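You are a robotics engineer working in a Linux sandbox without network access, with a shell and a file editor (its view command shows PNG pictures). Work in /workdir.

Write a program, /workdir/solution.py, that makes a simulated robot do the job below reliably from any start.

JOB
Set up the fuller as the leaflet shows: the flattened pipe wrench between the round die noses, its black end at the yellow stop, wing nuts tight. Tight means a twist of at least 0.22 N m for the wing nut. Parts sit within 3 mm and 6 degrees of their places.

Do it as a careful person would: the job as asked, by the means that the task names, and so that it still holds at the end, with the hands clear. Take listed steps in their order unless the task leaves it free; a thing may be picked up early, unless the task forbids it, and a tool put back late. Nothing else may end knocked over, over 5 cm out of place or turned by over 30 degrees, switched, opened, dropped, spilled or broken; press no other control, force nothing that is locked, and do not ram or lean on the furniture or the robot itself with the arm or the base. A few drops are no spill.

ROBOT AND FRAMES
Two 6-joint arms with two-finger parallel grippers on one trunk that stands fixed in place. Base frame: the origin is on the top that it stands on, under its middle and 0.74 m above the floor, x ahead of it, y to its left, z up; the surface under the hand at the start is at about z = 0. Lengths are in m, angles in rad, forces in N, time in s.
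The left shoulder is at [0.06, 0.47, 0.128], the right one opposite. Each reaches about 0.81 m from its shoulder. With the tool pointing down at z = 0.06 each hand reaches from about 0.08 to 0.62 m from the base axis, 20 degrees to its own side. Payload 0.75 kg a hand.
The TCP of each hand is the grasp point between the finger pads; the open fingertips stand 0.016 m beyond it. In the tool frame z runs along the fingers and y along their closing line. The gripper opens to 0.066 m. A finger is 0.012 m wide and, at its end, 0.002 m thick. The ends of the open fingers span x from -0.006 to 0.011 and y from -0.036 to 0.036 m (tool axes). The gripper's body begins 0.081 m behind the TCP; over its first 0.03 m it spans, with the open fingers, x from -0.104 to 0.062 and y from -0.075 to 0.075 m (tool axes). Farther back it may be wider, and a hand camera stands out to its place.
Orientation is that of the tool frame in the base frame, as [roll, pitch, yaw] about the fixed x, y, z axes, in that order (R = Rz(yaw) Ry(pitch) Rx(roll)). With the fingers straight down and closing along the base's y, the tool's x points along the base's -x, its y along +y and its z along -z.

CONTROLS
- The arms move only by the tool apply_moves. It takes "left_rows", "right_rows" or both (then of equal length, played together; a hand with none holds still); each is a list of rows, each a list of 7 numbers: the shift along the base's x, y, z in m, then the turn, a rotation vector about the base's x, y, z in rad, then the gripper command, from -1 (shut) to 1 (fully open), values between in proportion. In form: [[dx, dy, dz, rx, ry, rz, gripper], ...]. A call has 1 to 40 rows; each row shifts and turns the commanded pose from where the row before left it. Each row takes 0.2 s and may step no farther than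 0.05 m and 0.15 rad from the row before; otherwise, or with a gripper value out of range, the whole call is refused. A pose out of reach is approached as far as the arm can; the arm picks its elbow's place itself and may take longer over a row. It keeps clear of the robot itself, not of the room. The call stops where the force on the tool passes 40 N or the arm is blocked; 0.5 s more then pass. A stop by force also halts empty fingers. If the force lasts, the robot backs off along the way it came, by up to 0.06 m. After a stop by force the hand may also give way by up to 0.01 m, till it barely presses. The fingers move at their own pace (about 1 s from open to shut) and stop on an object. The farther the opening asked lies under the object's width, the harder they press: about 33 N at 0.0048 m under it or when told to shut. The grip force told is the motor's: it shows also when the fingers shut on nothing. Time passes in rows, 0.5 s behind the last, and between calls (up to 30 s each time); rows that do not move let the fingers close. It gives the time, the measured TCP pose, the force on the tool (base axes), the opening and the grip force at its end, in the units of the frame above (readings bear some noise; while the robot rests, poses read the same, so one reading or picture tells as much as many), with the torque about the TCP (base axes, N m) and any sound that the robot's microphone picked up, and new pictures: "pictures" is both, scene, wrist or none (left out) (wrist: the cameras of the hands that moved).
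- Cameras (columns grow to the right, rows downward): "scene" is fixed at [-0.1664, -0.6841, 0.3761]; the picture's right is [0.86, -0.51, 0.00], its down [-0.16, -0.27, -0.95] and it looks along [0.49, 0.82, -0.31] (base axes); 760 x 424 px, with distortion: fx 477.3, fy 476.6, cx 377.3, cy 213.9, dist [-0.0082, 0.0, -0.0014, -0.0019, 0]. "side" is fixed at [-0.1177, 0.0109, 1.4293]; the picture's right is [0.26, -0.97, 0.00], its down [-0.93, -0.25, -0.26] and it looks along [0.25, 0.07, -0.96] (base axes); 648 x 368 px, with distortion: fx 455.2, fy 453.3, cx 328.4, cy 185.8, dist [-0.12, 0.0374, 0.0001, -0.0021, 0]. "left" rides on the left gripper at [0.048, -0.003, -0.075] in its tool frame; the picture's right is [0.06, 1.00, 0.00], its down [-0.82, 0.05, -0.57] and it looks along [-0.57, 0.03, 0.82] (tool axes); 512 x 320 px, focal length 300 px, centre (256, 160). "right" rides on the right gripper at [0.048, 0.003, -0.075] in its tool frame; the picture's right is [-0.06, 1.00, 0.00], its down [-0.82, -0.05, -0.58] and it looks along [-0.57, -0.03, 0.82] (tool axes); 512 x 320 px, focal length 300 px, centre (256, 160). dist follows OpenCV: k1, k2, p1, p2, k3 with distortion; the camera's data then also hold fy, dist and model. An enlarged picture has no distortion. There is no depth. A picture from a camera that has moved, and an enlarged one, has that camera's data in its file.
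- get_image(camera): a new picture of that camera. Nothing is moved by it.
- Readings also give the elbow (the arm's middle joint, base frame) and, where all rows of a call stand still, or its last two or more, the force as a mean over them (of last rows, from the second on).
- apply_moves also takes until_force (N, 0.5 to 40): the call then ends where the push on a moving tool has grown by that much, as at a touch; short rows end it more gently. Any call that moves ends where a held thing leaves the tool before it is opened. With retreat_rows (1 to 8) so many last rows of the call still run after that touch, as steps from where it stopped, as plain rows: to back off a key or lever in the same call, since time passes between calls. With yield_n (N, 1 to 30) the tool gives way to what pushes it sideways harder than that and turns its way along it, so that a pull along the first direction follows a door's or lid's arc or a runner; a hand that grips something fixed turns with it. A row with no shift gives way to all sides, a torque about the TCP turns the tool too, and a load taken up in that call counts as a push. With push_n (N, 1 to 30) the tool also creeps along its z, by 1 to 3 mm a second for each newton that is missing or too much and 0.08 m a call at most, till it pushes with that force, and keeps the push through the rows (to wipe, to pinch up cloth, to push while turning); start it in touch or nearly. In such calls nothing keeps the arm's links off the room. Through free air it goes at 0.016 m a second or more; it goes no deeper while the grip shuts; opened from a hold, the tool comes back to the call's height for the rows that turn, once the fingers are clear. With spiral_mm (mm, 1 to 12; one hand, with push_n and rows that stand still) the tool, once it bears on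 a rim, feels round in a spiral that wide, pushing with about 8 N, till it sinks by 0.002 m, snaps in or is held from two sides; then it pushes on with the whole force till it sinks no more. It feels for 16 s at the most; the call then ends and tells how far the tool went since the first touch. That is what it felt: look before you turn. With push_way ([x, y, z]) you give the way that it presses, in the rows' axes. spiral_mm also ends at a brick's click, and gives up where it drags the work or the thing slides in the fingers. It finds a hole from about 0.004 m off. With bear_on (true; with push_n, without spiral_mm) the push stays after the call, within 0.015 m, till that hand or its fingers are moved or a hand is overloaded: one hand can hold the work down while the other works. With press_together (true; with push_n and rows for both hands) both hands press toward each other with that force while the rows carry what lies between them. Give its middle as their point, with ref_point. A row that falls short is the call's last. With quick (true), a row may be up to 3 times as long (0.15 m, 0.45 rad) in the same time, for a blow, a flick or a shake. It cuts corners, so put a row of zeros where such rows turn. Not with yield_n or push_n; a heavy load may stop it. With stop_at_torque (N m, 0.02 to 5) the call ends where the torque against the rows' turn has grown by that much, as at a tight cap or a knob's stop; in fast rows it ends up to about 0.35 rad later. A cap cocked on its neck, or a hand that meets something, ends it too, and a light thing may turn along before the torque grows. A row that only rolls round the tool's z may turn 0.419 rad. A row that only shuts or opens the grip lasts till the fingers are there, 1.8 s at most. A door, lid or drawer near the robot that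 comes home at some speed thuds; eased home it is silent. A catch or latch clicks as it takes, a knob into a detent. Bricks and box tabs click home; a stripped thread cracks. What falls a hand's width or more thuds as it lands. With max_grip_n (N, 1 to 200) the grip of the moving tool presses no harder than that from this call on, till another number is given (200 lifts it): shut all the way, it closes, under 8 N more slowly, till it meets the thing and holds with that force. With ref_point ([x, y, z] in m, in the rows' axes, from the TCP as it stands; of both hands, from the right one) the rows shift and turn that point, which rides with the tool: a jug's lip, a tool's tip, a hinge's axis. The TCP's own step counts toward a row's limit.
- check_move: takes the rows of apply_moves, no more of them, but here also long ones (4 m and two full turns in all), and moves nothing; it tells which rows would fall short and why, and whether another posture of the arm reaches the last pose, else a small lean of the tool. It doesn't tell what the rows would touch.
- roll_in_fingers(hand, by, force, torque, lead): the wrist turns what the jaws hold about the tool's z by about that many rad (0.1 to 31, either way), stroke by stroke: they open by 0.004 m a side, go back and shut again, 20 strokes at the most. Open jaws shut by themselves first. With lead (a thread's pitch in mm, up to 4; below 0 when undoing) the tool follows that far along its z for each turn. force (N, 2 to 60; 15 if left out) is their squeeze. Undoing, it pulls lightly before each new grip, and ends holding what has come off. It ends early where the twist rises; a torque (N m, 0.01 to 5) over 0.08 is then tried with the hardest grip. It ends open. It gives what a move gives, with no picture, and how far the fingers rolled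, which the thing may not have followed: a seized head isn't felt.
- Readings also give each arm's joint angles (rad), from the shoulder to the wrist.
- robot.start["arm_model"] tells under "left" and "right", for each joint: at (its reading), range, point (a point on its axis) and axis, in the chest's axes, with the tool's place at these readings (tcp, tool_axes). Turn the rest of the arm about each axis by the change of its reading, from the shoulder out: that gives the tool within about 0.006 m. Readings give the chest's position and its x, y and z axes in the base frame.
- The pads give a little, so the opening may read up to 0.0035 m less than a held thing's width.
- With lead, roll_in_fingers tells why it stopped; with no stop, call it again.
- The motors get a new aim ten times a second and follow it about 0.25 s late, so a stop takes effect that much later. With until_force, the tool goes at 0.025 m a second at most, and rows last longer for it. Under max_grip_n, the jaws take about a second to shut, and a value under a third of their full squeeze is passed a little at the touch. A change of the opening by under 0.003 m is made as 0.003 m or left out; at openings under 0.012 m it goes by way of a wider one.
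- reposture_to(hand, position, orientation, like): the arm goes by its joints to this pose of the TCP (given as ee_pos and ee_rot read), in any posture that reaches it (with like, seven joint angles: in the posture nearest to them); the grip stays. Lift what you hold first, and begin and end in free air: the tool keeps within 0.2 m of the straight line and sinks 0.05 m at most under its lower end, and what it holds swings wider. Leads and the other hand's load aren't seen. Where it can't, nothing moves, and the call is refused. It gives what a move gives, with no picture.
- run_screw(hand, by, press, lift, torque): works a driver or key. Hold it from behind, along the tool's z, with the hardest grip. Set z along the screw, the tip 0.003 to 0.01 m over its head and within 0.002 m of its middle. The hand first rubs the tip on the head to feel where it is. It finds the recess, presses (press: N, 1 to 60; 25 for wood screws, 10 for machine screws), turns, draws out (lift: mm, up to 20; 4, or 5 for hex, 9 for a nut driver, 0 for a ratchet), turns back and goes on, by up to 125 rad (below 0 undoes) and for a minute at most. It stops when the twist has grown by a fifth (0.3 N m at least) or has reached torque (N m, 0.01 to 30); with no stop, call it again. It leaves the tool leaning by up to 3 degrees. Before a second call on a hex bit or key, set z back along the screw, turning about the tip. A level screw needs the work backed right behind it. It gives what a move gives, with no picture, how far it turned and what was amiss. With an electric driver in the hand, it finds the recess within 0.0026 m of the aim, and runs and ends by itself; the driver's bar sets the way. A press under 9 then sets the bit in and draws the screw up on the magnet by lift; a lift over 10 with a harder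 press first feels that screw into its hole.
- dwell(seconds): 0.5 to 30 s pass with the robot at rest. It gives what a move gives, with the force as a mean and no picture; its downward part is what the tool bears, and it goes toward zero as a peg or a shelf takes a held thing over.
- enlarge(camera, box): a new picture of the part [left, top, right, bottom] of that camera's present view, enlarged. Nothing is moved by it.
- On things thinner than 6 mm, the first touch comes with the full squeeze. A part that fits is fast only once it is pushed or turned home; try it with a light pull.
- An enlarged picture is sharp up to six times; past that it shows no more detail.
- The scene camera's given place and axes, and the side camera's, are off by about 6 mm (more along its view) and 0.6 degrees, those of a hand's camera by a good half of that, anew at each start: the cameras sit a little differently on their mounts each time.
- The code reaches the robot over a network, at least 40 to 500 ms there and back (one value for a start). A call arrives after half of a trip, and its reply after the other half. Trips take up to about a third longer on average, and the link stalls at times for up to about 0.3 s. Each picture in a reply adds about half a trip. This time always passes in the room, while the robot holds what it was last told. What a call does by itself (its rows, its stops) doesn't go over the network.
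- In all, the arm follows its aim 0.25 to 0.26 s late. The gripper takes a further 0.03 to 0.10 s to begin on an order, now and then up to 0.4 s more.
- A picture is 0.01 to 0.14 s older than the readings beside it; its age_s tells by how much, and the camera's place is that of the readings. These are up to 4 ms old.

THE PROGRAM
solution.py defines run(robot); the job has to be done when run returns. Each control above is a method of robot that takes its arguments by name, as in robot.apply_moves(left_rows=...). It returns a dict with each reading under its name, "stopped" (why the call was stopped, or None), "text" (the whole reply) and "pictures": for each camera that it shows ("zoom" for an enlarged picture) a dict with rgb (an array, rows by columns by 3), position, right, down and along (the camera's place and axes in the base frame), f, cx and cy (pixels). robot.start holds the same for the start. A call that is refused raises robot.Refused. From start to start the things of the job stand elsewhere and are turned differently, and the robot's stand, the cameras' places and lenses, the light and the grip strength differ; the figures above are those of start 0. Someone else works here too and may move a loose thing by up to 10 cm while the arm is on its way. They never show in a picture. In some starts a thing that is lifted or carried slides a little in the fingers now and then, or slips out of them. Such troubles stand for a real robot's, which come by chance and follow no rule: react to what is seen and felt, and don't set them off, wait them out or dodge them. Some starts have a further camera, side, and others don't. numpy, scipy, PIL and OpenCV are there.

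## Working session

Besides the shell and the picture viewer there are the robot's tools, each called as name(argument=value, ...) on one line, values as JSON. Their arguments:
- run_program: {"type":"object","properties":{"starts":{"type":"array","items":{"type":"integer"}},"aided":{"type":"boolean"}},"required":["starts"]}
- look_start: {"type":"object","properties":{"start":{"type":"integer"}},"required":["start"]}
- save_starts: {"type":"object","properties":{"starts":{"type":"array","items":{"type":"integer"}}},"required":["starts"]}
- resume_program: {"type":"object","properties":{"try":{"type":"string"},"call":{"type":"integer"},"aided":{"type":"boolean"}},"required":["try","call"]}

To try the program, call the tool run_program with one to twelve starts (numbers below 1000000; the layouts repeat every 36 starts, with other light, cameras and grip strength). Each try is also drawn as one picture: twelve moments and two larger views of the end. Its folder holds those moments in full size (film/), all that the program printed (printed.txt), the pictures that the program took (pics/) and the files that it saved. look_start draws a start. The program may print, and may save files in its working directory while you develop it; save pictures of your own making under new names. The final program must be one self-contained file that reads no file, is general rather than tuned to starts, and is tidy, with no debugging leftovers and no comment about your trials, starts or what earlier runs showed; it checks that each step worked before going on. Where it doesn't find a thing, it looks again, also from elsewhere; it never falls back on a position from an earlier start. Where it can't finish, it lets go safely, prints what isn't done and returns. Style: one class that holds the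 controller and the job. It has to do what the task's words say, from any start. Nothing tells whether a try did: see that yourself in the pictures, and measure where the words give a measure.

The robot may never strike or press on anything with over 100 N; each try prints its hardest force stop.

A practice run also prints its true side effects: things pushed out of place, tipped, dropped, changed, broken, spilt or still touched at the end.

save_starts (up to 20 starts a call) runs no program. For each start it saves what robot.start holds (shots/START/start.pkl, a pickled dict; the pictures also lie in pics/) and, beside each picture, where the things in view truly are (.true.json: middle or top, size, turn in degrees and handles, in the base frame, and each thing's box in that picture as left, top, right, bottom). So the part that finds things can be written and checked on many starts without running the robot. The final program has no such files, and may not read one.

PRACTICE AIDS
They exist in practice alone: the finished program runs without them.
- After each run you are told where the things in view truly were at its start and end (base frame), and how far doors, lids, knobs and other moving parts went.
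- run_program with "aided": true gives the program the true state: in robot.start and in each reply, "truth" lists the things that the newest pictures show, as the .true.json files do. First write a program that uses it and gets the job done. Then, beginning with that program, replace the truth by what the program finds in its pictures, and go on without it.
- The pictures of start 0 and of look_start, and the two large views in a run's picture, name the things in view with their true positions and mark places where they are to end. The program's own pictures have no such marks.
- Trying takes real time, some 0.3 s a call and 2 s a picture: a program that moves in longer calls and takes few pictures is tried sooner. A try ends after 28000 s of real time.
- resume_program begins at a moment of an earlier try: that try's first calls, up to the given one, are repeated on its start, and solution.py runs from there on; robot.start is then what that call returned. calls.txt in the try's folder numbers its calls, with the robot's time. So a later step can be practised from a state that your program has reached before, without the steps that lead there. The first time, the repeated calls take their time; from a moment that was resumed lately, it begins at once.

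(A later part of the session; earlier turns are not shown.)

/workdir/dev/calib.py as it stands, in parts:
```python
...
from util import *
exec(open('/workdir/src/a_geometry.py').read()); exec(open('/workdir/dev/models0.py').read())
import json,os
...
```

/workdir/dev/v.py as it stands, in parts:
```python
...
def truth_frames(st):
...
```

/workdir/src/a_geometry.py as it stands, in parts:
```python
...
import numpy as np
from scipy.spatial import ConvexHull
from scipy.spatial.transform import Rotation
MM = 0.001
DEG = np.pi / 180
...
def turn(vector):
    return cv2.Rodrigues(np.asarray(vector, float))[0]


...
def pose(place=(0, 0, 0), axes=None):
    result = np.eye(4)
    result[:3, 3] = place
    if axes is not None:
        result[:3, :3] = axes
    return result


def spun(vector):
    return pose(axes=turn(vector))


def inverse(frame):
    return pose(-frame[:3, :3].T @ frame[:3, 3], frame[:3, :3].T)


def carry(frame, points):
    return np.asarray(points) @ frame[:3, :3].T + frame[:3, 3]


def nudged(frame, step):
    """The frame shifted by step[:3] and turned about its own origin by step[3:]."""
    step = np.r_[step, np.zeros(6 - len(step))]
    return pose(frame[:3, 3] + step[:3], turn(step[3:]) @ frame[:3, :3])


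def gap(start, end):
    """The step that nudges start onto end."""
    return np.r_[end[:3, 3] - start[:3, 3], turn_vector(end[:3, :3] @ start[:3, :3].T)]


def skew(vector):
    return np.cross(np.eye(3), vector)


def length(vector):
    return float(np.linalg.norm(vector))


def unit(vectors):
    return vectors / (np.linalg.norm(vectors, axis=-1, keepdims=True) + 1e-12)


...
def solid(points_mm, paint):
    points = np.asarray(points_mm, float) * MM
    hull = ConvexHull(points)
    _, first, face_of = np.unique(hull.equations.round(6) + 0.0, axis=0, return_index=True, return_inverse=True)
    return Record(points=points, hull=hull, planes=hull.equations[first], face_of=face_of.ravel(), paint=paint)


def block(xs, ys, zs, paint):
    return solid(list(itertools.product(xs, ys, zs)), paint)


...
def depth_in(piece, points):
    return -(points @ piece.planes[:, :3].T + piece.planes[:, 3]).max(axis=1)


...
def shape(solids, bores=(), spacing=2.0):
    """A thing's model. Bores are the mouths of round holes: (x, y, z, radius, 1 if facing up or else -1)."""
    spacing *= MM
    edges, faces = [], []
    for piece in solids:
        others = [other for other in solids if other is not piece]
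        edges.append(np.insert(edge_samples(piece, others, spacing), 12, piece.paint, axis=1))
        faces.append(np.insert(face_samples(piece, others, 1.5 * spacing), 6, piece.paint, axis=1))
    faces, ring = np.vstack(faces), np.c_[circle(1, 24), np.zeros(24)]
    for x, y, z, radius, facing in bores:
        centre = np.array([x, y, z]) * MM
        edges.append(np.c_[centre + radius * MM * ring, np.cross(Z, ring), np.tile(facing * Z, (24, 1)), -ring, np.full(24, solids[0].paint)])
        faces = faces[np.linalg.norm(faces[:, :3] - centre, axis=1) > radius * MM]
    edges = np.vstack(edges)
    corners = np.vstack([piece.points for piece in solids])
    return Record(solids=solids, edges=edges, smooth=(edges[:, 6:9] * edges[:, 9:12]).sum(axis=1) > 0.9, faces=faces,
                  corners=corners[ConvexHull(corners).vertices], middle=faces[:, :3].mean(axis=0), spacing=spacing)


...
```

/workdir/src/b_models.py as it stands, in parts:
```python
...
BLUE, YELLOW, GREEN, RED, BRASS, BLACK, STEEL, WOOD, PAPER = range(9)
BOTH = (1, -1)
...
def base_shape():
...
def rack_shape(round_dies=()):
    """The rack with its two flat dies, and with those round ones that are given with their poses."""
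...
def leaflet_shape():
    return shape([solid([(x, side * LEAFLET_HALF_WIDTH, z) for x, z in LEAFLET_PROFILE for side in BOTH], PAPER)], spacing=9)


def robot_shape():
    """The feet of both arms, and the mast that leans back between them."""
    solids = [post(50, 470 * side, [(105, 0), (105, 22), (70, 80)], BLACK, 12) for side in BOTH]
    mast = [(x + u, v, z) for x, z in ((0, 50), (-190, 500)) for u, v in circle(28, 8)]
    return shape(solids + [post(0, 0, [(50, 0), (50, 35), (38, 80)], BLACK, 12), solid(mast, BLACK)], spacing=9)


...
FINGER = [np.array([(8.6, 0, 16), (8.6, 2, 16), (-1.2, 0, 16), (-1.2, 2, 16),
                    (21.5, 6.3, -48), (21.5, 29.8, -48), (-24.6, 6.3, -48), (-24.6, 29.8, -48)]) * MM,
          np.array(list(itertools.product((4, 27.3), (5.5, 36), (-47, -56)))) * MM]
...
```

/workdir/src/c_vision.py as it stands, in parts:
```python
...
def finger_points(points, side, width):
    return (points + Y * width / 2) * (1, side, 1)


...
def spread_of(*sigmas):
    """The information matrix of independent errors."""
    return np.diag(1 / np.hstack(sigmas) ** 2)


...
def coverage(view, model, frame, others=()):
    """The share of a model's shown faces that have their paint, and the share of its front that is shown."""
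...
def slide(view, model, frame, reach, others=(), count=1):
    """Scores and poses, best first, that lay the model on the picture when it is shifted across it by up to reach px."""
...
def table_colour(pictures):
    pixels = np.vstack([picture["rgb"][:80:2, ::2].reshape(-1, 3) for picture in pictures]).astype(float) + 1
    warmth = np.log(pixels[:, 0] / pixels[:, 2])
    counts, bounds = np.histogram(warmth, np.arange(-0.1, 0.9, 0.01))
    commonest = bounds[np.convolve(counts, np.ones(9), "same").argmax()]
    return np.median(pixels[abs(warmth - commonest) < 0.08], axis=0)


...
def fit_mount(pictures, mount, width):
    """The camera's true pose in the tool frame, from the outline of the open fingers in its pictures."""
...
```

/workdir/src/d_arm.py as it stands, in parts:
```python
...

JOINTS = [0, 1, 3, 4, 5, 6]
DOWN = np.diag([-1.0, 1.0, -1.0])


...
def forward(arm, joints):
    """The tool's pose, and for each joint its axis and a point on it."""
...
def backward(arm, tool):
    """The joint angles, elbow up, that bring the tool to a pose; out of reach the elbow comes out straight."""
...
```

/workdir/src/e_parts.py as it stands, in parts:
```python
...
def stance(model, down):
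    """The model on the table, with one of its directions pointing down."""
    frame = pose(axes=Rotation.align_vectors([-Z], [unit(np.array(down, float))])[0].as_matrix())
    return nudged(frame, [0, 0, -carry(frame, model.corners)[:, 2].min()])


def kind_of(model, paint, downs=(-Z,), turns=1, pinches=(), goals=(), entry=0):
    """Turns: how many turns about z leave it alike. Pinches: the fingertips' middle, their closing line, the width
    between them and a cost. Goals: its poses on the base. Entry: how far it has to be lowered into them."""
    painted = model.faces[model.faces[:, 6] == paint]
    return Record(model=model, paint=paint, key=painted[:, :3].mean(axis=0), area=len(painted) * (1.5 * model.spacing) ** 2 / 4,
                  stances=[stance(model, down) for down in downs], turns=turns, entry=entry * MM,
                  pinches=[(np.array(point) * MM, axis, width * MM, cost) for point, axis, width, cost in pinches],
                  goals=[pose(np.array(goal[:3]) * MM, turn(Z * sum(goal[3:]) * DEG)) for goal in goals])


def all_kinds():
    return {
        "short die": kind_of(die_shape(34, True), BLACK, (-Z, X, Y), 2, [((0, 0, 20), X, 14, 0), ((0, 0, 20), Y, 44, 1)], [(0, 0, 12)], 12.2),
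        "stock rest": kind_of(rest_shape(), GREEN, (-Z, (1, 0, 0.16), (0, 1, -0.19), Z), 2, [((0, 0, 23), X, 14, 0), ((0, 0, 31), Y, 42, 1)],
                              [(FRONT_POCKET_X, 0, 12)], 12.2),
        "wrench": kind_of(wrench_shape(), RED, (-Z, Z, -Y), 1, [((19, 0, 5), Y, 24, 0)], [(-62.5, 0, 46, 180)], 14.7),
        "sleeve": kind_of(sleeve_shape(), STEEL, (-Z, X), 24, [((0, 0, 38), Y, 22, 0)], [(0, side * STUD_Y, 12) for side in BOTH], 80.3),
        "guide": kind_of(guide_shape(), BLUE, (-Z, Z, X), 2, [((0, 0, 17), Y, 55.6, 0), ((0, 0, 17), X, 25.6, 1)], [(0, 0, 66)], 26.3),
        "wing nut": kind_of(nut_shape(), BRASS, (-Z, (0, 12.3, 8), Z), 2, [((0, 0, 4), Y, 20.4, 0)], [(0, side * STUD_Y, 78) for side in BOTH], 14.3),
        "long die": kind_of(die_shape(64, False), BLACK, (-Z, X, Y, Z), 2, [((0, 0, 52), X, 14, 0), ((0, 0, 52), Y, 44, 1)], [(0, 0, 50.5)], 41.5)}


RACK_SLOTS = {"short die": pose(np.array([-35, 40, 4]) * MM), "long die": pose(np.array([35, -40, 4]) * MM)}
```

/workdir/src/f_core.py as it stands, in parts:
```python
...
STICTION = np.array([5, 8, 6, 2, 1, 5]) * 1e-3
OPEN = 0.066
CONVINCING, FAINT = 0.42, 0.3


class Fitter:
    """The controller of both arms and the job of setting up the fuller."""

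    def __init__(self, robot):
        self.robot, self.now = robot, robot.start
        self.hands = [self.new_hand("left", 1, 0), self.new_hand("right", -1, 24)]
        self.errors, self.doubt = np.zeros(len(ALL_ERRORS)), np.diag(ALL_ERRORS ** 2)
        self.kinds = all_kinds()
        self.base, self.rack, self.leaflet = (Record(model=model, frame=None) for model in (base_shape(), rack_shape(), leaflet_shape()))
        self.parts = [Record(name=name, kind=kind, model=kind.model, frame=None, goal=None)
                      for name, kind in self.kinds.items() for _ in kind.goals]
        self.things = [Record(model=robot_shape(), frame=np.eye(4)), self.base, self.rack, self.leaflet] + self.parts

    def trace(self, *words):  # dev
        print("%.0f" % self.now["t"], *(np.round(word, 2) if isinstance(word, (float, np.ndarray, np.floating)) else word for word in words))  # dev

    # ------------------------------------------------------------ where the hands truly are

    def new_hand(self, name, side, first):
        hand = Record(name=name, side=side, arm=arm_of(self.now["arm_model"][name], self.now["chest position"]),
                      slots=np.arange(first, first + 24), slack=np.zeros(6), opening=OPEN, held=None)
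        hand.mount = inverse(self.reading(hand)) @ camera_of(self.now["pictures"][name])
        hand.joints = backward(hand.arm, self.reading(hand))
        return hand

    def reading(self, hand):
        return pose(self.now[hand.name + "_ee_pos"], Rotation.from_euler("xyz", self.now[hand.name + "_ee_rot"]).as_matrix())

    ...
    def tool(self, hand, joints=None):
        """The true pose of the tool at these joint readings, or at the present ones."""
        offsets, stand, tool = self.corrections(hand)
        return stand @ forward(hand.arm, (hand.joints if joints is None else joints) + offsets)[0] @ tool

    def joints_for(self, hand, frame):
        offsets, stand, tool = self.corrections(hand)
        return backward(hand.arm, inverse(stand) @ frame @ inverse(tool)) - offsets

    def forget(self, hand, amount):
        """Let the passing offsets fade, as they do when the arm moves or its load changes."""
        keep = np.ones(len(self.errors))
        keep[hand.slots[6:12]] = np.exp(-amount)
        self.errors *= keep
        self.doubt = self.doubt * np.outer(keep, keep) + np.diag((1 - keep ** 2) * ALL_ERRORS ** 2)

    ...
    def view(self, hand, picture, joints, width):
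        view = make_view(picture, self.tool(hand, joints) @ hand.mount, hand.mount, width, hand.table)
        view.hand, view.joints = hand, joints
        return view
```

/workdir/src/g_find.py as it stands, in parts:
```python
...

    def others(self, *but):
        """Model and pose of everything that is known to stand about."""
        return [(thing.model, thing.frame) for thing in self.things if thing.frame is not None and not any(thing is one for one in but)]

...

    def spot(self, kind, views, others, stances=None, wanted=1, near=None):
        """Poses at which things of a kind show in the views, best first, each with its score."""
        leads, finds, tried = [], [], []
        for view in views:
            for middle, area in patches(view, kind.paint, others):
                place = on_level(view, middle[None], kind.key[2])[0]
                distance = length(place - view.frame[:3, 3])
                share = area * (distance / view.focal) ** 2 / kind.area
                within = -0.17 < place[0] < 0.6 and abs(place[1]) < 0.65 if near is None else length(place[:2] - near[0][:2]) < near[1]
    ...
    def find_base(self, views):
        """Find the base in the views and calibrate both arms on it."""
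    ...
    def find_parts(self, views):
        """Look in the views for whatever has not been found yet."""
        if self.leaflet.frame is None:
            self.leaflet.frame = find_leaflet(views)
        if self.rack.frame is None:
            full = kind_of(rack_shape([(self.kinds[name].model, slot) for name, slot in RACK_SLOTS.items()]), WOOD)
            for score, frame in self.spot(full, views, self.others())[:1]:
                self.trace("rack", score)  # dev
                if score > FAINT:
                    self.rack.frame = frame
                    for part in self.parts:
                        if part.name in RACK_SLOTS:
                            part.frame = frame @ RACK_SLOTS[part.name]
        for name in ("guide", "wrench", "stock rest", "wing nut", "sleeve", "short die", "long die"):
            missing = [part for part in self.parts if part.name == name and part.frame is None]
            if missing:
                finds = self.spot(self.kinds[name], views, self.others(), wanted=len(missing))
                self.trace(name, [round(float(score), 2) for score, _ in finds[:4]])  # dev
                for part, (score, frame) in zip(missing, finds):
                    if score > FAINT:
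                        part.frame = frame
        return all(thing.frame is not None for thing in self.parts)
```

```bash
cd /workdir && rm -rf runs/00[3-7]* && python3 - <<'E'
import re
p='src/b_models.py'; s=open(p).read()
s+='''
# The gripper's body, its camera and the wrist, in the tool frame.
HAND = [block((-104, 62), (-75, 75), (-125, -81), BLACK), block((25, 78), (-24, 24), (-110, -57), BLACK),
        block((-24, 24), (-58, 58), (-81, -56), BLACK), block((-55, 55), (-50, 50), (-255, -125), BLACK)]
FINGER_SOLIDS = [solid(points / MM, BLACK) for points in FINGER]
PAD = np.array([3.7, 0, 12]) * MM
'''
open(p,'w').write(s)
p='src/a_geometry.py'; s=open(p).read()
s=s.replace('''    return Record(solids=solids, edges=edges, smooth=(edges[:, 6:9] * edges[:, 9:12]).sum(axis=1) > 0.9, faces=faces,
                  corners=corners[ConvexHull(corners).vertices], middle=faces[:, :3].mean(axis=0), spacing=spacing)
''','''    skin = np.vstack([edges[:, :3], faces[:, :3]])
    skin = skin[np.unique((skin / (1.5 * spacing)).round(), axis=0, return_index=True)[1]]
    return Record(solids=solids, edges=edges, smooth=(edges[:, 6:9] * edges[:, 9:12]).sum(axis=1) > 0.9, faces=faces, skin=skin,
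                  corners=corners[ConvexHull(corners).vertices], middle=faces[:, :3].mean(axis=0), spacing=spacing)


def distance_to(solids, points):
    """About how far each point is from the nearest of the solids; below zero inside."""
    return -np.max([depth_in(piece, points) for piece in solids], axis=0)
''')
s=s.replace('''def skew(vector):''','''def raised(frame, height):
    return nudged(frame, Z * height)


def backed(frame, distance):
    return frame @ pose(-Z * distance)


def skew(vector):''')
open(p,'w').write(s)
p='src/d_arm.py'; s=open(p).read()
s+='''

def sag(joints):
    """How far the joints' aims lie from where gravity lets them come to rest."""
    radius = 0.306 * np.sin(joints[1] + 0.197) + 0.3 * np.sin(joints[1] + joints[2])
    return np.array([0, -0.045 * radius, -0.007, 0, -0.003, 0])


def drawn_in(arm, frame, reach):
    """The frame, shifted level toward the shoulder until the wrist is within this distance of it."""
    offset = carry(frame, arm.wrist) - arm.points[1]
    excess = length(offset[:2]) - np.sqrt(max(reach ** 2 - offset[2] ** 2, 0.04))
    return nudged(frame, -unit(offset[:2]) * max(excess, 0))


def in_steps(arm, corners, shift, angle):
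    """Joint angles along straight lines through the corners, no farther apart than this shift and angle of the tool."""
    result = [corners[0]]
    for start, end in zip(corners, corners[1:]):
        frames = [forward(arm, joints)[0] for joints in np.linspace(start, end, 5)]
        steps = np.array([gap(*pair) for pair in zip(frames, frames[1:])])
        count = 4 * max(np.linalg.norm(steps[:, :3], axis=1).max() / shift, np.linalg.norm(steps[:, 3:], axis=1).max() / angle)
        result += list(np.linspace(start, end, int(count) + 2)[1:])
    return result


def rows_through(arm, stations, opening):
    frames = [forward(arm, joints)[0] for joints in stations]
    return [[*gap(*pair).tolist(), float(np.clip(2 * opening / OPEN - 1, -1, 1))] for pair in zip(frames, frames[1:])]
'''
s=s.replace("JOINTS = [0, 1, 3, 4, 5, 6]\n","JOINTS = [0, 1, 3, 4, 5, 6]\nOPEN = 0.066\n")
open(p,'w').write(s)
p='src/f_core.py'; s=open(p).read()
s=s.replace("OPEN = 0.066\n","")
s=s.replace('''        self.parts = [Record(name=name, kind=kind, model=kind.model, frame=None, goal=None)
                      for name, kind in self.kinds.items() for _ in kind.goals]
        self.things = [Record(model=robot_shape(), frame=np.eye(4)), self.base, self.rack, self.leaflet] + self.parts
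''','''        self.parts = [Record(name=name, kind=kind, model=kind.model, frame=None, goal=None, floor=0.0)
                      for name, kind in self.kinds.items() for _ in kind.goals]
        self.trunk = Record(model=robot_shape(), frame=np.eye(4))
        self.things = [self.trunk, self.base, self.rack, self.leaflet] + self.parts
''')
s=s.replace('''class Fitter:''','''class Setback(Exception):
    """A step did not work out and has to be tried anew."""


class Fitter:''')
s=s.replace('''    def trace(self, *words):  # dev
        print("%.0f" % self.now["t"], *(np.round(word, 2) if isinstance(word, (float, np.ndarray, np.floating)) else word for word in words))  # dev

''','')
s=s.replace("slack=np.zeros(6), opening=OPEN, held=None)","slack=np.zeros(6), opening=OPEN, held=None, grasp=None)")
open(p,'w').write(s)
E
cat > src/h_move.py <<'E'

    # ------------------------------------------------------------ moving

    def note(self, reply):
        self.now = reply
        for hand in self.hands:
            joints = backward(hand.arm, self.reading(hand))
            self.forget(hand, length((joints - hand.joints) * (1, 1, 1, 1, 1, 0.3)) / 0.3)
            hand.joints = joints

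    def width(self, hand):
        return self.now[hand.name + "_width"]

    def aim(self, hand):
        """The joint angles that the arm is being told to hold."""
        return hand.joints + sag(hand.joints) + hand.slack

    def send(self, hand, rows, **options):
        self.note(self.robot.apply_moves(**{hand.name + "_rows": rows}, **options))
        if self.now["stopped"]:
            self.trace("stopped", self.now["stopped"])  # dev
        return not self.now["stopped"]

    def glide(self, hand, stations, pace=0.035, touching=False, **options):
        """Move through joint stations, leading each joint by its friction. Tells whether the move ran to its end."""
        aims, lean = [self.aim(hand)], np.clip(hand.slack, -STICTION, STICTION)
        stations = in_steps(hand.arm, [hand.joints] + list(stations), pace, min(4 * pace, 0.12))
        for last, joints in zip(stations, stations[1:]):
            lean = np.clip(lean + 6 * (joints - last), -STICTION, STICTION)
            aims.append(joints + sag(joints) + lean)
        rows = rows_through(hand.arm, in_steps(hand.arm, aims, 0.047, 0.14), hand.opening)
        finished = all(self.send(hand, rows[first:first + 40], **options) for first in range(0, len(rows), 40))
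        hand.slack = aims[-1] - hand.joints - sag(hand.joints) if finished else np.zeros(6)
        if not touching:
            hand.slack = np.clip(hand.slack, -STICTION, STICTION)
        return finished

    def line(self, hand, target, pace=0.012, **options):
        """Move the tool straight to a pose, or as near to it as the arm reaches."""
        start = self.tool(hand)
        step = gap(start, target)
        shares = np.linspace(0, 1, int(max(length(step[:3]) / pace, length(step[3:]) / 0.1)) + 2)[1:]
        return self.glide(hand, [self.nearest_joints(hand, nudged(start, share * step)) for share in shares], 1.2 * pace, **options)

    def nearest_joints(self, hand, frame, reach=0.604):
        """The joint angles for a pose, or for one close to it that is within the arm's reach and limits."""
        joints = self.joints_for(hand, frame)
        wrist = carry(forward(hand.arm, joints)[0], hand.arm.wrist)
        if length(wrist - hand.arm.points[1]) > reach:
            joints = self.joints_for(hand, drawn_in(hand.arm, frame, reach - 0.003))
        joints[2] = max(joints[2], 0.3)
        return np.clip(joints, hand.arm.limits[:, 0] + 0.1, hand.arm.limits[:, 1] - 0.1)

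    def trim(self, hand, target, tolerance=1 * MM, point=PAD):
        """Move to a pose and correct by the readings until a point of the tool is within the tolerance."""
        for attempt in range(4):
            miss = gap(self.tool(hand) @ pose(point), target @ pose(point))
            if length(miss * (1, 1, 0.5, 0.06, 0.06, 0.06)) < tolerance:
                break
            if not self.line(hand, target):
                raise Setback("the hand met something")

    def set_opening(self, hand, opening):
        hand.opening = opening
        self.send(hand, rows_through(hand.arm, [hand.joints] * 2, opening))

    def look(self, hand):
        self.send(hand, rows_through(hand.arm, [hand.joints] * 2, hand.opening), pictures="wrist")
        return self.view(hand, self.now["pictures"][hand.name], hand.joints, self.width(hand))

    # ------------------------------------------------------------ keeping clear

    def obstacles(self, *but):
        """Points on all that stands about. The fourth column is how many times a gap to it counts, as it may be grazed."""
        rows = []
        for thing in self.things:
            if thing.frame is not None and not any(thing is one for one in but):
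                points = carry(thing.frame, thing.model.skin)
                firm = thing is self.base or getattr(thing, "goal", None) is not None
                counts = np.where(points[:, 2] < 0.02, 3, 1) if thing is self.rack else 3 if firm else 1 if thing in self.parts else 0.4
                rows.append(np.c_[points, np.broadcast_to(counts, len(points))])
        return np.vstack(rows)

    def clearance(self, frame, opening, obstacles, load=None):
        """How clear of the table and the obstacles the hand is at a pose, with a load (model, pose in the tool frame)."""
        local = carry(inverse(frame), obstacles[:, :3])
        near = (abs(local) < (0.17, 0.14, 0.3)).all(axis=1) & (local[:, 2] < (0.17 if load else 0.05))
        local, counts = local[near], obstacles[near, 3]
        mirrored = np.c_[local[:, 0], abs(local[:, 1]) - opening / 2, local[:, 2]]
        gaps = np.minimum(distance_to(HAND, local), distance_to(FINGER_SOLIDS, mirrored))
        corners = [piece.points for piece in HAND] + [finger_points(FINGER[0], side, opening) for side in BOTH]
        if load:
            gaps = np.minimum(gaps, distance_to(load[0].solids, carry(inverse(load[1]), local)))
            corners.append(carry(load[1], load[0].corners))
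        return min((gaps * counts).min(initial=1), 3 * carry(frame, np.vstack(corners))[:, 2].min())

    def lifted(self, hand, joints, height, reach):
        """The posture that has the hand and its load above a height, with the wrist within a reach of the shoulder."""
        frame = self.tool(hand, joints)
        lowest = carry(frame, np.vstack([PAD] + ([carry(hand.grasp, hand.held.model.corners)] if hand.held else [])))[:, 2].min()
        return self.nearest_joints(hand, raised(frame, max(height - lowest, 0)), reach)

    def routes(self, hand, end):
        """Ways through joint space to a posture, best first."""
        obstacles, start = self.obstacles(), hand.joints
        load = hand.held and (hand.held.model, hand.grasp)
        far = length(self.tool(hand, end)[:2, 3] - self.tool(hand)[:2, 3]) > 0.06
        options = []
        for height, reach in itertools.product((0.085, 0.125, 0.16, 0.21, 0.29) if far else (0, 0.085, 0.125, 0.16), (0.6, 0.52, 0.42)):
            corners = [self.lifted(hand, joints, height, limit) for joints, limit in ((start, 0.6), (start, reach), (end, reach), (end, 0.6))]
            stations = in_steps(hand.arm, [start] + corners + [end], 0.03, 0.35)
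            frames = [self.tool(hand, joints) for joints in stations]
            spans = np.array([length(gap(*pair) * (1, 1, 1, 0.08, 0.08, 0.08)) for pair in zip(frames, frames[1:])])
            wanted = np.minimum(0.03, 0.004 + 0.4 * np.minimum(spans.cumsum(), spans.sum() - spans.cumsum()))
            lack = sum(max(least - self.clearance(frame, self.width(hand), obstacles, load), 0) for least, frame in zip(wanted, frames[1:-1]))
            options.append((spans.sum() + 40 * lack, corners + [end]))
            if lack == 0 and len(options) > 1:
                yield options.pop()[1]
            elif lack == 0:
                yield options.pop()[1]
        self.trace("tight route", min(cost for cost, _ in options) if options else None)  # dev
        yield from (corners for _, corners in sorted(options, key=lambda option: option[0])[:3])

    def allowed(self, hand, stations):
        """Whether the robot's own controller would follow these joint stations."""
        rows = rows_through(hand.arm, in_steps(hand.arm, [self.aim(hand)] + [joints + sag(joints) for joints in stations], 0.12, 0.6), hand.opening)
        reply = self.robot.check_move(**{hand.name + "_rows": rows[:40]})["text"]
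        if "every row is in reach" not in reply:  # dev
            self.trace("refused", reply[:300])  # dev
        return "every row is in reach" in reply

    def travel(self, hand, end):
        """Go to a posture through free air, once the other arm is out of the way."""
        for other in self.hands:
            if other is not hand and length(self.tool(other)[:3, 3] - self.tool(hand, end)[:3, 3]) < 0.5 and not self.parked(other):
                self.park(other)
        for corners in itertools.islice(self.routes(hand, end), 6):
            if self.allowed(hand, corners):
                stations = [hand.joints]
                for corner in corners:
                    stations += [corner, corner] if length(corner - stations[-1]) > 0.01 else []
                if not self.glide(hand, stations[1:-1] + [end]):
                    raise Setback("the way was blocked")
                return
        raise Setback("no way there")

    def parked(self, hand):
        return hand.side * self.tool(hand)[1, 3] > 0.43

    def park(self, hand):
        joints = self.joints_for(hand, pose((0.25, 0.5 * hand.side, 0.24), DOWN))
        self.travel(hand, np.r_[joints[:5], np.clip(hand.joints[5], -1.5, 1.5)])
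E
python3 - <<'E'
p='/workdir/src/h_move.py'; s=open(p).read()
s=s.replace('''            options.append((spans.sum() + 40 * lack, corners + [end]))
            if lack == 0 and len(options) > 1:
                yield options.pop()[1]
            elif lack == 0:
                yield options.pop()[1]
''','''            if lack == 0:
                yield corners + [end]
            else:
                options.append((spans.sum() + 40 * lack, corners + [end]))
''')
open(p,'w').write(s)
E
```

```text
(no output)
```

```bash
cd /workdir && python3 - <<'E'
p='src/h_move.py'; s=open(p).read()
a=s.index("    def obstacles(self"); b=s.index("    def lifted(self")
s=s[:a]+'''    def obstacles(self, *but):
        """Points on all that stands about, each with the number of times that a gap to it counts."""
        return np.vstack([np.insert(carry(thing.frame, thing.model.skin), 3, thing.leeway, axis=1) for thing in self.known(*but)])

'''+s[b:]
s=s.replace("self.clearance(","clearance(")
open(p,'w').write(s)
p='src/d_arm.py'; s=open(p).read()
s+='''

def clearance(frame, opening, obstacles, load=None):
    """How clear of the table and the obstacles the hand is at a pose, with a load (model, pose in the tool frame)."""
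    local = carry(inverse(frame), obstacles[:, :3])
    near = (abs(local) < (0.17, 0.14, 0.3)).all(axis=1) & (local[:, 2] < (0.17 if load else 0.05))
    local, leeway = local[near], obstacles[near, 3]
    mirrored = np.c_[local[:, 0], abs(local[:, 1]) - opening / 2, local[:, 2]]
    gaps = np.minimum(distance_to(HAND, local), distance_to(FINGER_SOLIDS, mirrored))
    corners = [piece.points for piece in HAND] + [finger_points(FINGER[0], side, opening) for side in BOTH]
    if load:
        gaps = np.minimum(gaps, distance_to(load[0].solids, carry(inverse(load[1]), local)))
        corners.append(carry(load[1], load[0].corners))
    return min((gaps * leeway).min(initial=1), 3 * carry(frame, np.vstack(corners))[:, 2].min())
'''
open(p,'w').write(s)
p='src/f_core.py'; s=open(p).read()
s=s.replace('''        self.base, self.rack, self.leaflet = (Record(model=model, frame=None) for model in (base_shape(), rack_shape(), leaflet_shape()))
''','''        self.base = Record(model=base_shape(), frame=None, leeway=3)
        self.rack = Record(model=rack_shape(), frame=None, leeway=2)
        self.leaflet = Record(model=leaflet_shape(), frame=None, leeway=0.5)
''')
s=s.replace("goal=None, floor=0.0)","leeway=1, goal=None, floor=0.0)").replace("frame=np.eye(4))\n        self.things","frame=np.eye(4), leeway=0.4)\n        self.things")
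open(p,'w').write(s)
p='src/g_find.py'; s=open(p).read()
a=s.index("    def others(self"); b=s.index("    def spot(self")
s=s[:a]+'''    def known(self, *but):
        return [thing for thing in self.things if thing.frame is not None and not any(thing is one for one in but)]

    def others(self, *but):
        """Model and pose of everything that is known to stand about."""
        return [(thing.model, thing.frame) for thing in self.known(*but)]

    def rate(self, view, model, frame, others, floor=0.0, reaches=(5, 3, 2, 2)):
        """A model fitted near a pose, standing on a floor, and how convincing that is."""
        prior = spread_of([8 * MM] * 2, 2 * MM, [1 * DEG] * 2, 8 * DEG)
        found = fit(view, model, frame, raised(frame, floor - carry(frame, model.corners)[:, 2].min()), prior, reaches, others)
        painted, found.shown = coverage(view, model, found.frame, others)
        found.score = found.support * np.sqrt(painted)
        return found

    def sight(self, part, view, reach=30):
        """Fit a part anew near where it is believed to be. Tells whether it is there."""
        others = self.others(part)
        starts = [part.frame] + [frame for _, frame in slide(view, part.model, part.frame, reach, others, 2)]
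        fits = [self.rate(view, part.model, start, others, part.floor, (reach / 3, reach / 4, 5, 3, 2, 2)) for start in starts]
        found = max(fits, key=lambda one: one.score)
        self.snap(view, "sight " + part.name, part.model, found.frame, others, found.score, gap(part.frame, found.frame))  # dev
        if found.score > FAINT:
            part.frame = found.frame
        return found.score > FAINT

'''+s[b:]
s=s.replace("part.frame = frame @ RACK_SLOTS[part.name]","part.frame, part.floor = frame @ RACK_SLOTS[part.name], 4 * MM")
s=s.replace("            if missing:\n","            if missing and (name not in RACK_SLOTS or self.rack.frame is not None):\n")
s+='''
    def outlook(self, hand, place, roll):
        """The posture that has the tool over a place, with the camera looking down and out at this roll of the wrist."""
        joints = self.joints_for(hand, pose(place, DOWN))
        joints[5] = roll
        return self.nearest_joints(hand, self.tool(hand, joints) @ spun(Y * 8 * DEG))

    def look_round(self, hand, place):
        """Pictures all round from over a place, each with the joint angles at which it was taken."""
        rolls = np.arange(-150, 151, 60) * DEG * (1 if hand.joints[5] < 0 else -1)
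        shots = []
        for roll in rolls:
            self.glide(hand, [self.outlook(hand, place, roll)], 0.04)
            shots.append((self.picture(hand), hand.joints))
        return shots

    def survey(self):
        """Look over the bench with both hands, and find the base and the parts."""
        views = []
        for hand in self.hands:
            self.line(hand, raised(self.tool(hand), max(0.3 - self.tool(hand)[2, 3], 0)), 0.03)
            shots = self.look_round(hand, (0.272, 0.258 * hand.side, 0.28))
            pictures = [picture for picture, _ in shots]
            hand.mount, hand.table = fit_mount(pictures, hand.mount, OPEN), table_colour(pictures)
            views += [self.view(hand, picture, joints, OPEN) for picture, joints in shots]
            self.park(hand)
        self.views = views  # dev
        return self.find_base(views) and self.find_parts(views)
'''
open(p,'w').write(s)
p='src/h_move.py'; s=open(p).read()
s=s.replace('''    def look(self, hand):
        self.send(hand, rows_through(hand.arm, [hand.joints] * 2, hand.opening), pictures="wrist")
        return self.view(hand, self.now["pictures"][hand.name], hand.joints, self.width(hand))
''','''    def picture(self, hand):
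        self.send(hand, rows_through(hand.arm, [hand.joints] * 2, hand.opening), pictures="wrist")
        return self.now["pictures"][hand.name]

    def look(self, hand):
        return self.view(hand, self.picture(hand), hand.joints, self.width(hand))
''')
s=s.replace("if other is not hand and length(self.tool(other)[:3, 3] - self.tool(hand, end)[:3, 3]) < 0.5 and not self.parked(other):","if other is not hand and hand.side * self.tool(hand, end)[1, 3] < 0.43 and not self.parked(other):")
open(p,'w').write(s)
p='src/e_parts.py'; s=open(p).read()
a=s.index("def kind_of"); b=s.index("def all_kinds")
s=s[:a]+'''def grasps_of(model, pinches, flips):
    """The poses of the tool, in a part's frame, at which it can pinch the part without touching it elsewhere."""
    grasps, skin = [], np.insert(model.skin + Z, 3, 1, axis=1)
    for (point, line, width, cost), flip, tilt in itertools.product(pinches, flips, np.arange(-170, 181, 10) * DEG):
        along = turn(line * tilt) @ -Z
        axes = np.c_[np.cross(flip * line, along), flip * line, along]
        frame = pose(np.array(point) * MM - axes @ PAD, axes)
        if clearance(raised(frame, 1), (width + 8) * MM, skin) > 3 * MM:
            grasps.append(Record(frame=frame, width=width * MM, cost=cost, upright=abs(tilt) < DEG))
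    return grasps


def kind_of(model, paint, downs=(-Z,), turns=1, pinches=(), goals=(), entry=0):
    """Turns: how many turns about z leave it alike. Pinches: the pads' middle, their closing line, the width
    between them and a cost. Goals: its poses on the base. Entry: how far it has to be lowered into them."""
    painted = model.faces[model.faces[:, 6] == paint]
    return Record(model=model, paint=paint, key=painted[:, :3].mean(axis=0), area=len(painted) * (1.5 * model.spacing) ** 2 / 4,
                  stances=[stance(model, down) for down in downs], turns=turns, entry=entry * MM,
                  alike=[spun(Z * 2 * np.pi * index / turns) for index in range(turns)],
                  grasps=grasps_of(model, pinches, BOTH[:1 + turns % 2]),
                  goals=[pose(np.array(goal[:3]) * MM, turn(Z * sum(goal[3:]) * DEG)) for goal in goals])


'''+s[b:]
s=s.replace("(-Z, X), 24,","(-Z, X), 12,")
s=s.replace("[((0, 0, 20), X, 14, 0), ((0, 0, 20), Y, 44, 1)]","[((0, 0, 21), X, 14, 0), ((0, 0, 21), Y, 44, 1)]")
s=s.replace("((0, 0, 23), X, 14, 0)","((0, 0, 27), X, 14, 0)")
s=s.replace("((19, 0, 5), Y, 24, 0)","((20, 0, 7), Y, 24, 0)")
s=s.replace("[((0, 0, 17), Y, 55.6, 0), ((0, 0, 17), X, 25.6, 1)]","[((0, 0, 19), Y, 55.6, 1), ((0, 0, 19), X, 25.6, 0)]")
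s=s.replace("((0, 0, 4), Y, 20.4, 0)","((0, 0, 7), Y, 20.4, 0)")
open(p,'w').write(s)
E
cat > src/i_plan.py <<'E'

    # ------------------------------------------------------------ choosing hands, grasps and places to pass things on

    def strain(self, hand, frame):
        """How awkward a pose is for an arm; endless where it is out of reach."""
        if length(carry(frame, hand.arm.wrist) - hand.arm.points[1]) > 0.63:
            return np.inf
        joints = self.joints_for(hand, frame)
        spare = np.minimum(joints - hand.arm.limits[:, 0], hand.arm.limits[:, 1] - joints)
        if joints[2] < 0.42 or spare.min() < 0.15:
            return np.inf
        return (max(0.9 - joints[2], 0) / 0.35) ** 2 + (max(0.5 - spare[[1, 2, 4, 5]].min(), 0) / 0.4) ** 2 + 0.02 * joints[5] ** 2

    def hold(self, hand, kind, grasp, frame, rise, obstacles):
        """The best way for a hand to have a grasp on a part at a pose: its cost, the pose among the alike ones, the opening."""
        options = []
        for place in (frame @ alike for alike in kind.alike):
            tool = place @ grasp.frame
            tilt = np.arccos(np.clip(-tool[2, 2], -1, 1))
            if tilt < 62 * DEG:
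                cost = 0.5 * (tilt / (30 * DEG)) ** 2 + self.strain(hand, tool) / 2
                options.append((cost + (self.strain(hand, raised(tool, rise)) / 2 if cost < np.inf else 0), place, tool))
        best = Record(cost=np.inf)
        for cost, place, tool in sorted(options, key=lambda option: option[0]):
            for extra in (0.03, 0.018, 0.01):
                least = cost + 15 * (0.03 - extra)
                if least < best.cost:
                    opening = min(grasp.width + extra, OPEN)
                    room = clearance(tool, opening, obstacles)
                    total = least + (max(0.012 - room, 0) / 0.006) ** 2
                    if room > 2.5 * MM and total < best.cost:
                        best = Record(cost=total, frame=place, opening=opening)
        return best

    def holds(self, kind, frame, rise, obstacles, pairs):
        """For each pair of hand and grasp that can have a part at a pose, how it does so."""
        found = ((hand, grasp, self.hold(hand, kind, grasp, frame, rise, obstacles)) for hand, grasp in pairs)
        return [(hand, grasp, hold) for hand, grasp, hold in found if hold.cost < np.inf]

    def legs(self, kind, starts, frame, rise, obstacles):
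        """The ways to bring a part from one of the starting holds to a pose, best first."""
        found = [Record(hand=hand, grasp=grasp, start=start, end=self.hold(hand, kind, grasp, frame, rise, obstacles))
                 for hand, grasp, start in starts]
        for leg in found:
            leg.cost = leg.start.cost + leg.end.cost + leg.grasp.cost
        return sorted((leg for leg in found if leg.cost < np.inf), key=lambda leg: leg.cost)

    def free_spots(self, kind, lying, hands, obstacles):
        """Poses on the bare table for a part in this stance, the handiest for the hands first."""
        nearest = cKDTree(obstacles[obstacles[:, 2] < 0.2, :2])
        spots = []
        for yaw in np.arange(0, 2 * np.pi / (kind.turns if lying[2, 2] > 0.9 else 1) - 1e-6, 30 * DEG):
            frame = spun(Z * yaw) @ lying
            places = np.array(list(itertools.product(np.arange(0.08, 0.46, 0.025), np.arange(-0.4, 0.41, 0.025))))
            points = carry(frame, kind.model.skin[::len(kind.model.skin) // 40 + 1])[:, :2]
            room = nearest.query(places[:, None] + points)[0].min(axis=1)
            costs = (np.maximum(0.06 - room, 0) / 0.025) ** 2 + (np.maximum(0.2 - np.linalg.norm(places, axis=1), 0) / 0.05) ** 2
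            for hand, comfortable in hands:
                radius = np.linalg.norm(places - hand.arm.points[1, :2], axis=1)
                costs += (np.maximum(radius - comfortable, 0) / 0.035) ** 2 + (np.maximum(0.33 - radius, 0) / 0.05) ** 2
            spots += [(cost, nudged(frame, place)) for cost, place, free in zip(costs, places, room) if free > 0.022]
        chosen = []
        for _, frame in sorted(spots, key=lambda spot: spot[0]):
            if all(length(gap(frame, other) * (1, 1, 1, 0.1, 0.1, 0.1)) > 0.03 for other in chosen):
                chosen.append(frame)
                yield frame

    def plan(self, part, goal):
        """The legs, best first, that take a part to its goal or else to a spot on the table from which it gets there."""
        kind, obstacles = part.kind, self.obstacles(part)
        pairs = [(hand, grasp) for hand in self.hands for grasp in kind.grasps]
        starts = self.holds(kind, part.frame, 0.025, obstacles, pairs)
        fitting = [(hand, grasp) for hand, grasp in pairs if grasp.upright or part.name != "wing nut"]
        ends = self.holds(kind, self.base.frame @ goal, kind.entry + 0.012, obstacles, fitting)
        legs = [Record(hand=hand, grasp=grasp, start=start, end=end, cost=start.cost + 2 * end.cost + grasp.cost, goal=goal)
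                for hand, grasp, start in starts for other, same, end in ends if other is hand and same is grasp]
        if part.name == "long die" and legs:
            return sorted(legs, key=lambda leg: leg.cost)
        for giver, taker in itertools.product(self.hands, repeat=2):
            firsts = [start for start in starts if start[0] is giver]
            lasts = [(hand, grasp, Record(**{**vars(end), "cost": 2 * end.cost})) for hand, grasp, end in ends if hand is taker]
            if not firsts or not lasts:
                continue
            least = RELAY_COST + min(start.cost for _, _, start in firsts) + min(end.cost for _, _, end in lasts)
            spots = self.free_spots(kind, kind.stances[0], [(giver, 0.54), (taker, 0.51)], obstacles)
            for index, spot in enumerate(itertools.islice(spots, 60)):
                if min((leg.cost for leg in legs), default=np.inf) < least + 0.15 * index:
                    break
                onward = self.legs(kind, lasts, spot, 0.025, obstacles)
                for leg in self.legs(kind, firsts, spot, 0.025, obstacles)[:3] if onward else ():
                    leg.cost, leg.goal = leg.cost + onward[0].cost + RELAY_COST, None
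                    legs.append(leg)
        return sorted(legs, key=lambda leg: leg.cost)
E
sed -i 's/^from scipy.spatial import ConvexHull$/from scipy.spatial import ConvexHull, cKDTree/' src/a_geometry.py
sed -i 's/^CONVINCING, FAINT = 0.42, 0.3/CONVINCING, FAINT = 0.42, 0.3\nRELAY_COST = 4/' src/f_core.py
cat > dev/t_plan.py <<'E'
exec(open('/workdir/dev/v.py').read())
import json
NM={'guide':'guide','stock rest':'rest','wrench':'wrench','sleeve':'sleeve','wing nut':'nut','short die':'short','long die':'long'}
def truth_of(s):
    T={}
    for f in glob.glob(f'/workdir/shots/{s}/pics/*.true.json'):
        d=json.load(open(f)); d=d if isinstance(d,list) else d.get('things',d.get('truth'))
        for t in d: T[(t['name'],round(t['centre'][0],2),round(t['centre'][1],2))]=t
    return truth_frames({'truth':list(T.values())})
F0=None
for s in sys.argv[1:]:
    st=pickle.load(open(f'/workdir/shots/{s}/start.pkl','rb')); F=Fitter(Record(start=st)); TR=truth_of(s); t0=time.time()
    used=set()
    for p in F.parts:
        for i,(n,T) in enumerate(TR):
            if n==NM[p.name] and i not in used: p.frame=T; used.add(i); break
    D=dict(TR)
    if 'short' not in D and 'long' in D: D['short']=pose(D['long'][:3,3]+[-.07,.08,0]); D['rack']=pose(D['long'][:3,3]*[1,1,0]+[-.035,.04,0])
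    if 'rack' not in D: print(s,'no rack'); continue
    F.rack.frame=D['rack']; F.base.frame=pose(D['short'][:3,3]*[1,1,0]+[.031,.28,0]); F.leaflet.frame=D.get('leaflet')
    for p in F.parts:
        if p.name in RACK_SLOTS: p.frame=F.rack.frame@RACK_SLOTS[p.name]
    out=[]
    for name,kind in F.kinds.items():
        goals=list(kind.goals); parts=[p for p in F.parts if p.name==name and p.frame is not None]
        if len(parts)<len(goals): out.append(name[:5]+':unseen')
        n=0
        while parts and n<6:
            n+=1
            L=[(legs[0],p,i) for p in parts for i,g in enumerate(goals) for legs in [F.plan(p,g)] if legs]
            if not L: out.append(name[:5]+':NONE'); break
            leg,p,i=min(L,key=lambda x:x[0].cost); p.frame=leg.end.frame
            tl=np.degrees(np.arccos(-(leg.end.frame@leg.grasp.frame)[2,2].clip(-1,1)))
            out.append('%s:%s%s%.0f/%.0f(%.1f)'%(name[:5],leg.hand.name[0],'>' if leg.goal is not None else '~',tl,leg.grasp.width*1e3,leg.cost))
            if leg.goal is not None: goals.pop(i); parts=[q for q in parts if q is not p]; p.leeway=3
    print(s,'%.0fs'%(time.time()-t0),' '.join(out),flush=True)
E
head -c 400 shots/0/pics/000_side.true.json; echo; (python3 dev/t_plan.py 0 1 2 3 4 5 > /tmp/a.txt 2>&1 & python3 dev/t_plan.py 6 7 8 9 10 11 > /tmp/b.txt 2>&1; wait; cat /tmp/a.txt /tmp/b.txt)
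```

```text
{"time_s": 0.0, "things": [{"name": "short round-nosed die", "centre": [0.3, -0.15, 0.021], "size": [0.044, 0.014, 0.034], "yaw": -90.0, "tilt": 0, "foot_top_z": [0.004, 0.038], "box": [404, 188, 419, 197]}, {"name": "stock rest", "centre": [0.381, 0.301, 0.023], "size": [0.042, 0.024, 0.046], "yaw": -128.0, "tilt": 0, "foot_top_z": [0.0, 0.046]}, {"name": "flattened pipe wrench", "centre": [0.28,
0 10s short:l>30/14(2.7) stock:l>0/14(0.3) wrenc:l>0/24(0.4) sleev:l>0/22(0.0) sleev:l>10/22(0.2) guide:NONE wing :l>0/20(0.8) wing :r~0/20(4.8) wing :l>0/20(0.3) long :r>40/14(2.8)
1 8s short:r>0/14(0.4) stock:l>0/14(0.0) wrenc:l>0/24(0.6) sleev:r>0/22(0.0) sleev:r>10/22(0.3) guide:NONE wing :r>0/20(0.3) wing :r>0/20(3.0) long :r>0/14(0.0)
2 9s short:r>0/14(0.4) stock:r>0/14(0.0) wrenc:l>10/24(1.5) sleev:r>0/22(0.1) sleev:r>10/22(0.4) guide:NONE wing :r>0/20(0.3) wing :r>0/20(2.6) long :r>0/14(0.1)
3 8s short:r>0/14(0.4) stock:l>0/14(0.0) wrenc:l>0/24(0.4) sleev:r>0/22(0.0) sleev:r>10/22(0.4) guide:NONE wing :r>0/20(0.3) wing :r>0/20(3.2) long :r>0/14(0.0)
4 8s short:r>10/14(1.0) stock:l>0/14(0.0) wrenc:l>0/24(0.7) sleev:r>0/22(0.0) sleev:r>30/22(1.5) guide:NONE wing :r>0/20(0.3) wing :r~0/20(5.6) wing :l>0/20(0.3) long :r>10/14(0.7)
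5 8s short:r>0/14(0.4) stock:l>0/14(0.0) wrenc:l>0/24(0.4) sleev:r>0/22(0.0) sleev:r>10/22(0.3) guide:NONE wing :r>0/20(0.3) wing :r>0/20(5.0) long :r>0/14(0.0)
6 10s short:r>0/14(0.4) stock:l>0/14(0.0) wrenc:l>0/24(0.3) sleev:r>0/22(0.0) sleev:l>0/22(0.1) guide:NONE wing :r>0/20(0.3) wing :r~0/20(4.9) wing :l>0/20(0.3) long :r>0/14(0.2)
7 9s short:r>0/14(0.4) stock:r>0/14(0.0) wrenc:l>10/24(1.6) sleev:r>0/22(0.0) sleev:r>10/22(0.2) guide:NONE wing :r>0/20(0.3) wing :r>0/20(0.7) long :r>0/14(0.1)
8 12s short:r>20/14(1.4) stock:l>0/14(0.0) wrenc:l>10/24(1.8) sleev:l>0/22(0.0) sleev:l>10/22(0.3) guide:NONE wing :r>0/20(0.5) wing :r~0/20(4.8) wing :l>0/20(0.3) long :r>20/14(1.6)
9 8s short:r>0/14(0.4) stock:l>0/14(0.1) wrenc:l>0/24(0.3) sleev:r>0/22(0.1) sleev:r>30/22(1.6) guide:NONE wing :r>0/20(0.3) wing :r~0/20(5.3) wing :l>0/20(0.3) long :r>0/14(0.2)
10 10s short:r>10/14(1.3) stock:l>0/14(0.0) wrenc:l>0/24(0.3) sleev:l>0/22(0.0) sleev:l>0/22(0.0) guide:NONE wing :r>0/20(0.3) wing :r~0/20(4.8) wing :l>0/20(0.3) long :r>20/14(0.8)
11 9s short:r>10/14(1.0) stock:l>0/14(0.0) wrenc:l>0/24(0.6) sleev:r>0/22(0.0) sleev:r>30/22(1.6) guide:NONE wing :r>0/20(0.3) wing :r~0/20(4.9) wing :l>0/20(0.3) long :r>10/14(0.7)
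```

```bash
cd /workdir && sed -i 's/skin) > 3 \* MM:/skin) > 2 * MM:/' src/e_parts.py && (python3 dev/t_plan.py $(seq 0 17) > /tmp/a.txt 2>&1 & python3 dev/t_plan.py $(seq 18 35) > /tmp/b.txt 2>&1; wait; cat /tmp/a.txt /tmp/b.txt | sed -e 's/short:[lr]>0\/14([0-1]\.[0-9])//; s/stock:[lr]>0\/14(0\.[0-9])//; s/wrenc:[lr]>0\/24(0\.[0-9])//; s/sleev:[lr]>[1]*0\/22(0\.[0-9])//g; s/wing :[lr]>0\/20(0\.[0-9])//g; s/long :r>[1]*0\/14(0\.[0-9])//; s/  */ /g')
```

```text
0 9s short:l>30/14(2.7) guide:l>0/26(0.0) wing :l>0/20(1.3) wing :r~0/20(5.3) long :r>40/14(2.8)
1 8s guide:l>0/26(0.1) wing :r>0/20(3.5) 
2 8s wrenc:l>10/24(1.5) guide:l>30/26(1.6) wing :r>0/20(3.1) 
3 8s guide:l>0/26(0.1) wing :r>0/20(3.7) 
4 9s short:r>10/14(1.0) sleev:r>30/22(1.5) guide:l>0/26(0.0) wing :r~0/20(6.1) 
5 8s guide:l>0/26(0.1) wing :r>0/20(5.5) 
6 9s guide:l>10/26(0.2) wing :r~0/20(5.4) 
7 8s wrenc:l>10/24(1.6) guide:r>10/26(0.8) wing :r>0/20(1.2) 
8 10s short:r>20/14(1.4) wrenc:l>10/24(1.8) guide:l>0/26(0.0) wing :r>0/20(1.0) wing :r~0/20(5.3) long :r>20/14(1.6)
9 8s sleev:r>30/22(1.6) guide:l>10/26(0.2) wing :r~0/20(5.6) 
10 10s short:r>10/14(1.3) guide:l>0/26(0.0) wing :r~0/20(5.3) long :r>20/14(0.8)
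11 9s short:r>10/14(1.0) sleev:r>30/22(1.6) guide:l>0/26(0.0) wing :r~0/20(5.4) 
12 8s stock:l>10/14(0.2) wrenc:l>10/24(1.5) guide:r>10/26(0.2) wing :r>0/20(1.6) 
13 7s sleev:r>20/22(0.9) guide:r>0/26(0.0) wing :r~0/20(5.4) 
14 9s short:r>20/14(1.4) guide:l>0/26(0.0) wing :r>0/20(1.0) wing :r~0/20(5.3) long :r>20/14(1.5)
15 8s short:r>20/14(1.4) guide:l>0/26(0.0) wing :r>0/20(1.0) long :r>20/14(1.5)
16 10s sleev:r>20/22(1.1) guide:l>0/26(0.0) wing :r~0/20(5.5) 
17 13s short:l>30/14(2.7) sleev:l>20/22(0.7) guide:l>0/26(0.0) wing :r~0/20(5.3) wing :r~20/20(8.9) long :r>40/14(2.8)
18 7s stock:l>20/42(1.9) guide:l>0/26(0.1) wing :r>0/20(3.6) 
19 9s short:r>10/14(1.0) sleev:r>30/22(1.6) guide:l>0/56(1.0) wing :r~0/20(5.4) 
20 9s short:r>20/14(1.5) sleev:r>30/22(1.5) guide:l>0/26(0.0) wing :r~0/20(5.4) 
21 7s guide:l>0/26(0.6) wing :r>0/20(3.5) 
22 10s short:r>10/14(1.0) stock:r>10/14(0.3) guide:l>0/26(0.1) wing :r~0/20(5.4) 
23 10s short:r>10/14(1.3) guide:l>0/26(0.1) wing :l>0/20(2.8) long :r>20/14(0.8)
24 8s short:r>10/14(1.0) guide:l>0/26(0.0) wing :r~0/20(5.8) 
25 11s short:r>10/14(1.0) stock:l>10/14(0.4) guide:l>0/26(0.0) wing :r~0/20(5.4) 
26 9s short:r>10/14(1.0) sleev:r>30/22(1.8) guide:l>0/26(0.0) wing :r~0/20(5.4) 
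27 10s guide:l>0/26(0.1) wing :r~10/20(7.9) 
28 9s short:r>10/14(1.0) guide:l>0/26(0.0) wing :r~0/20(6.5) 
29 10s short:r>10/14(1.0) guide:l>0/26(0.0) wing :r~0/20(5.4) 
30 10s short:r>10/14(1.3) stock:r>10/14(0.2) guide:l>0/26(0.0) wing :r~0/20(5.8) long :r>20/14(0.8)
31 8s short:r>10/14(1.0) sleev:r>30/22(1.5) guide:l>0/26(0.0) wing :r~0/20(5.4) 
32 8s short:r>10/14(1.0) sleev:l>20/22(1.1) guide:l>0/26(0.1) wing :r>0/20(1.0) wing :r~10/20(7.7) 
33 8s short:r>10/14(1.0) sleev:r>30/22(1.6) guide:l>0/26(0.3) wing :r~0/20(5.6) 
34 10s short:r>10/14(1.0) guide:l>0/26(0.1) wing :r~0/20(5.4) 
35 8s short:r>10/14(1.0) guide:l>0/26(0.1) wing :r~0/20(6.1) 
```

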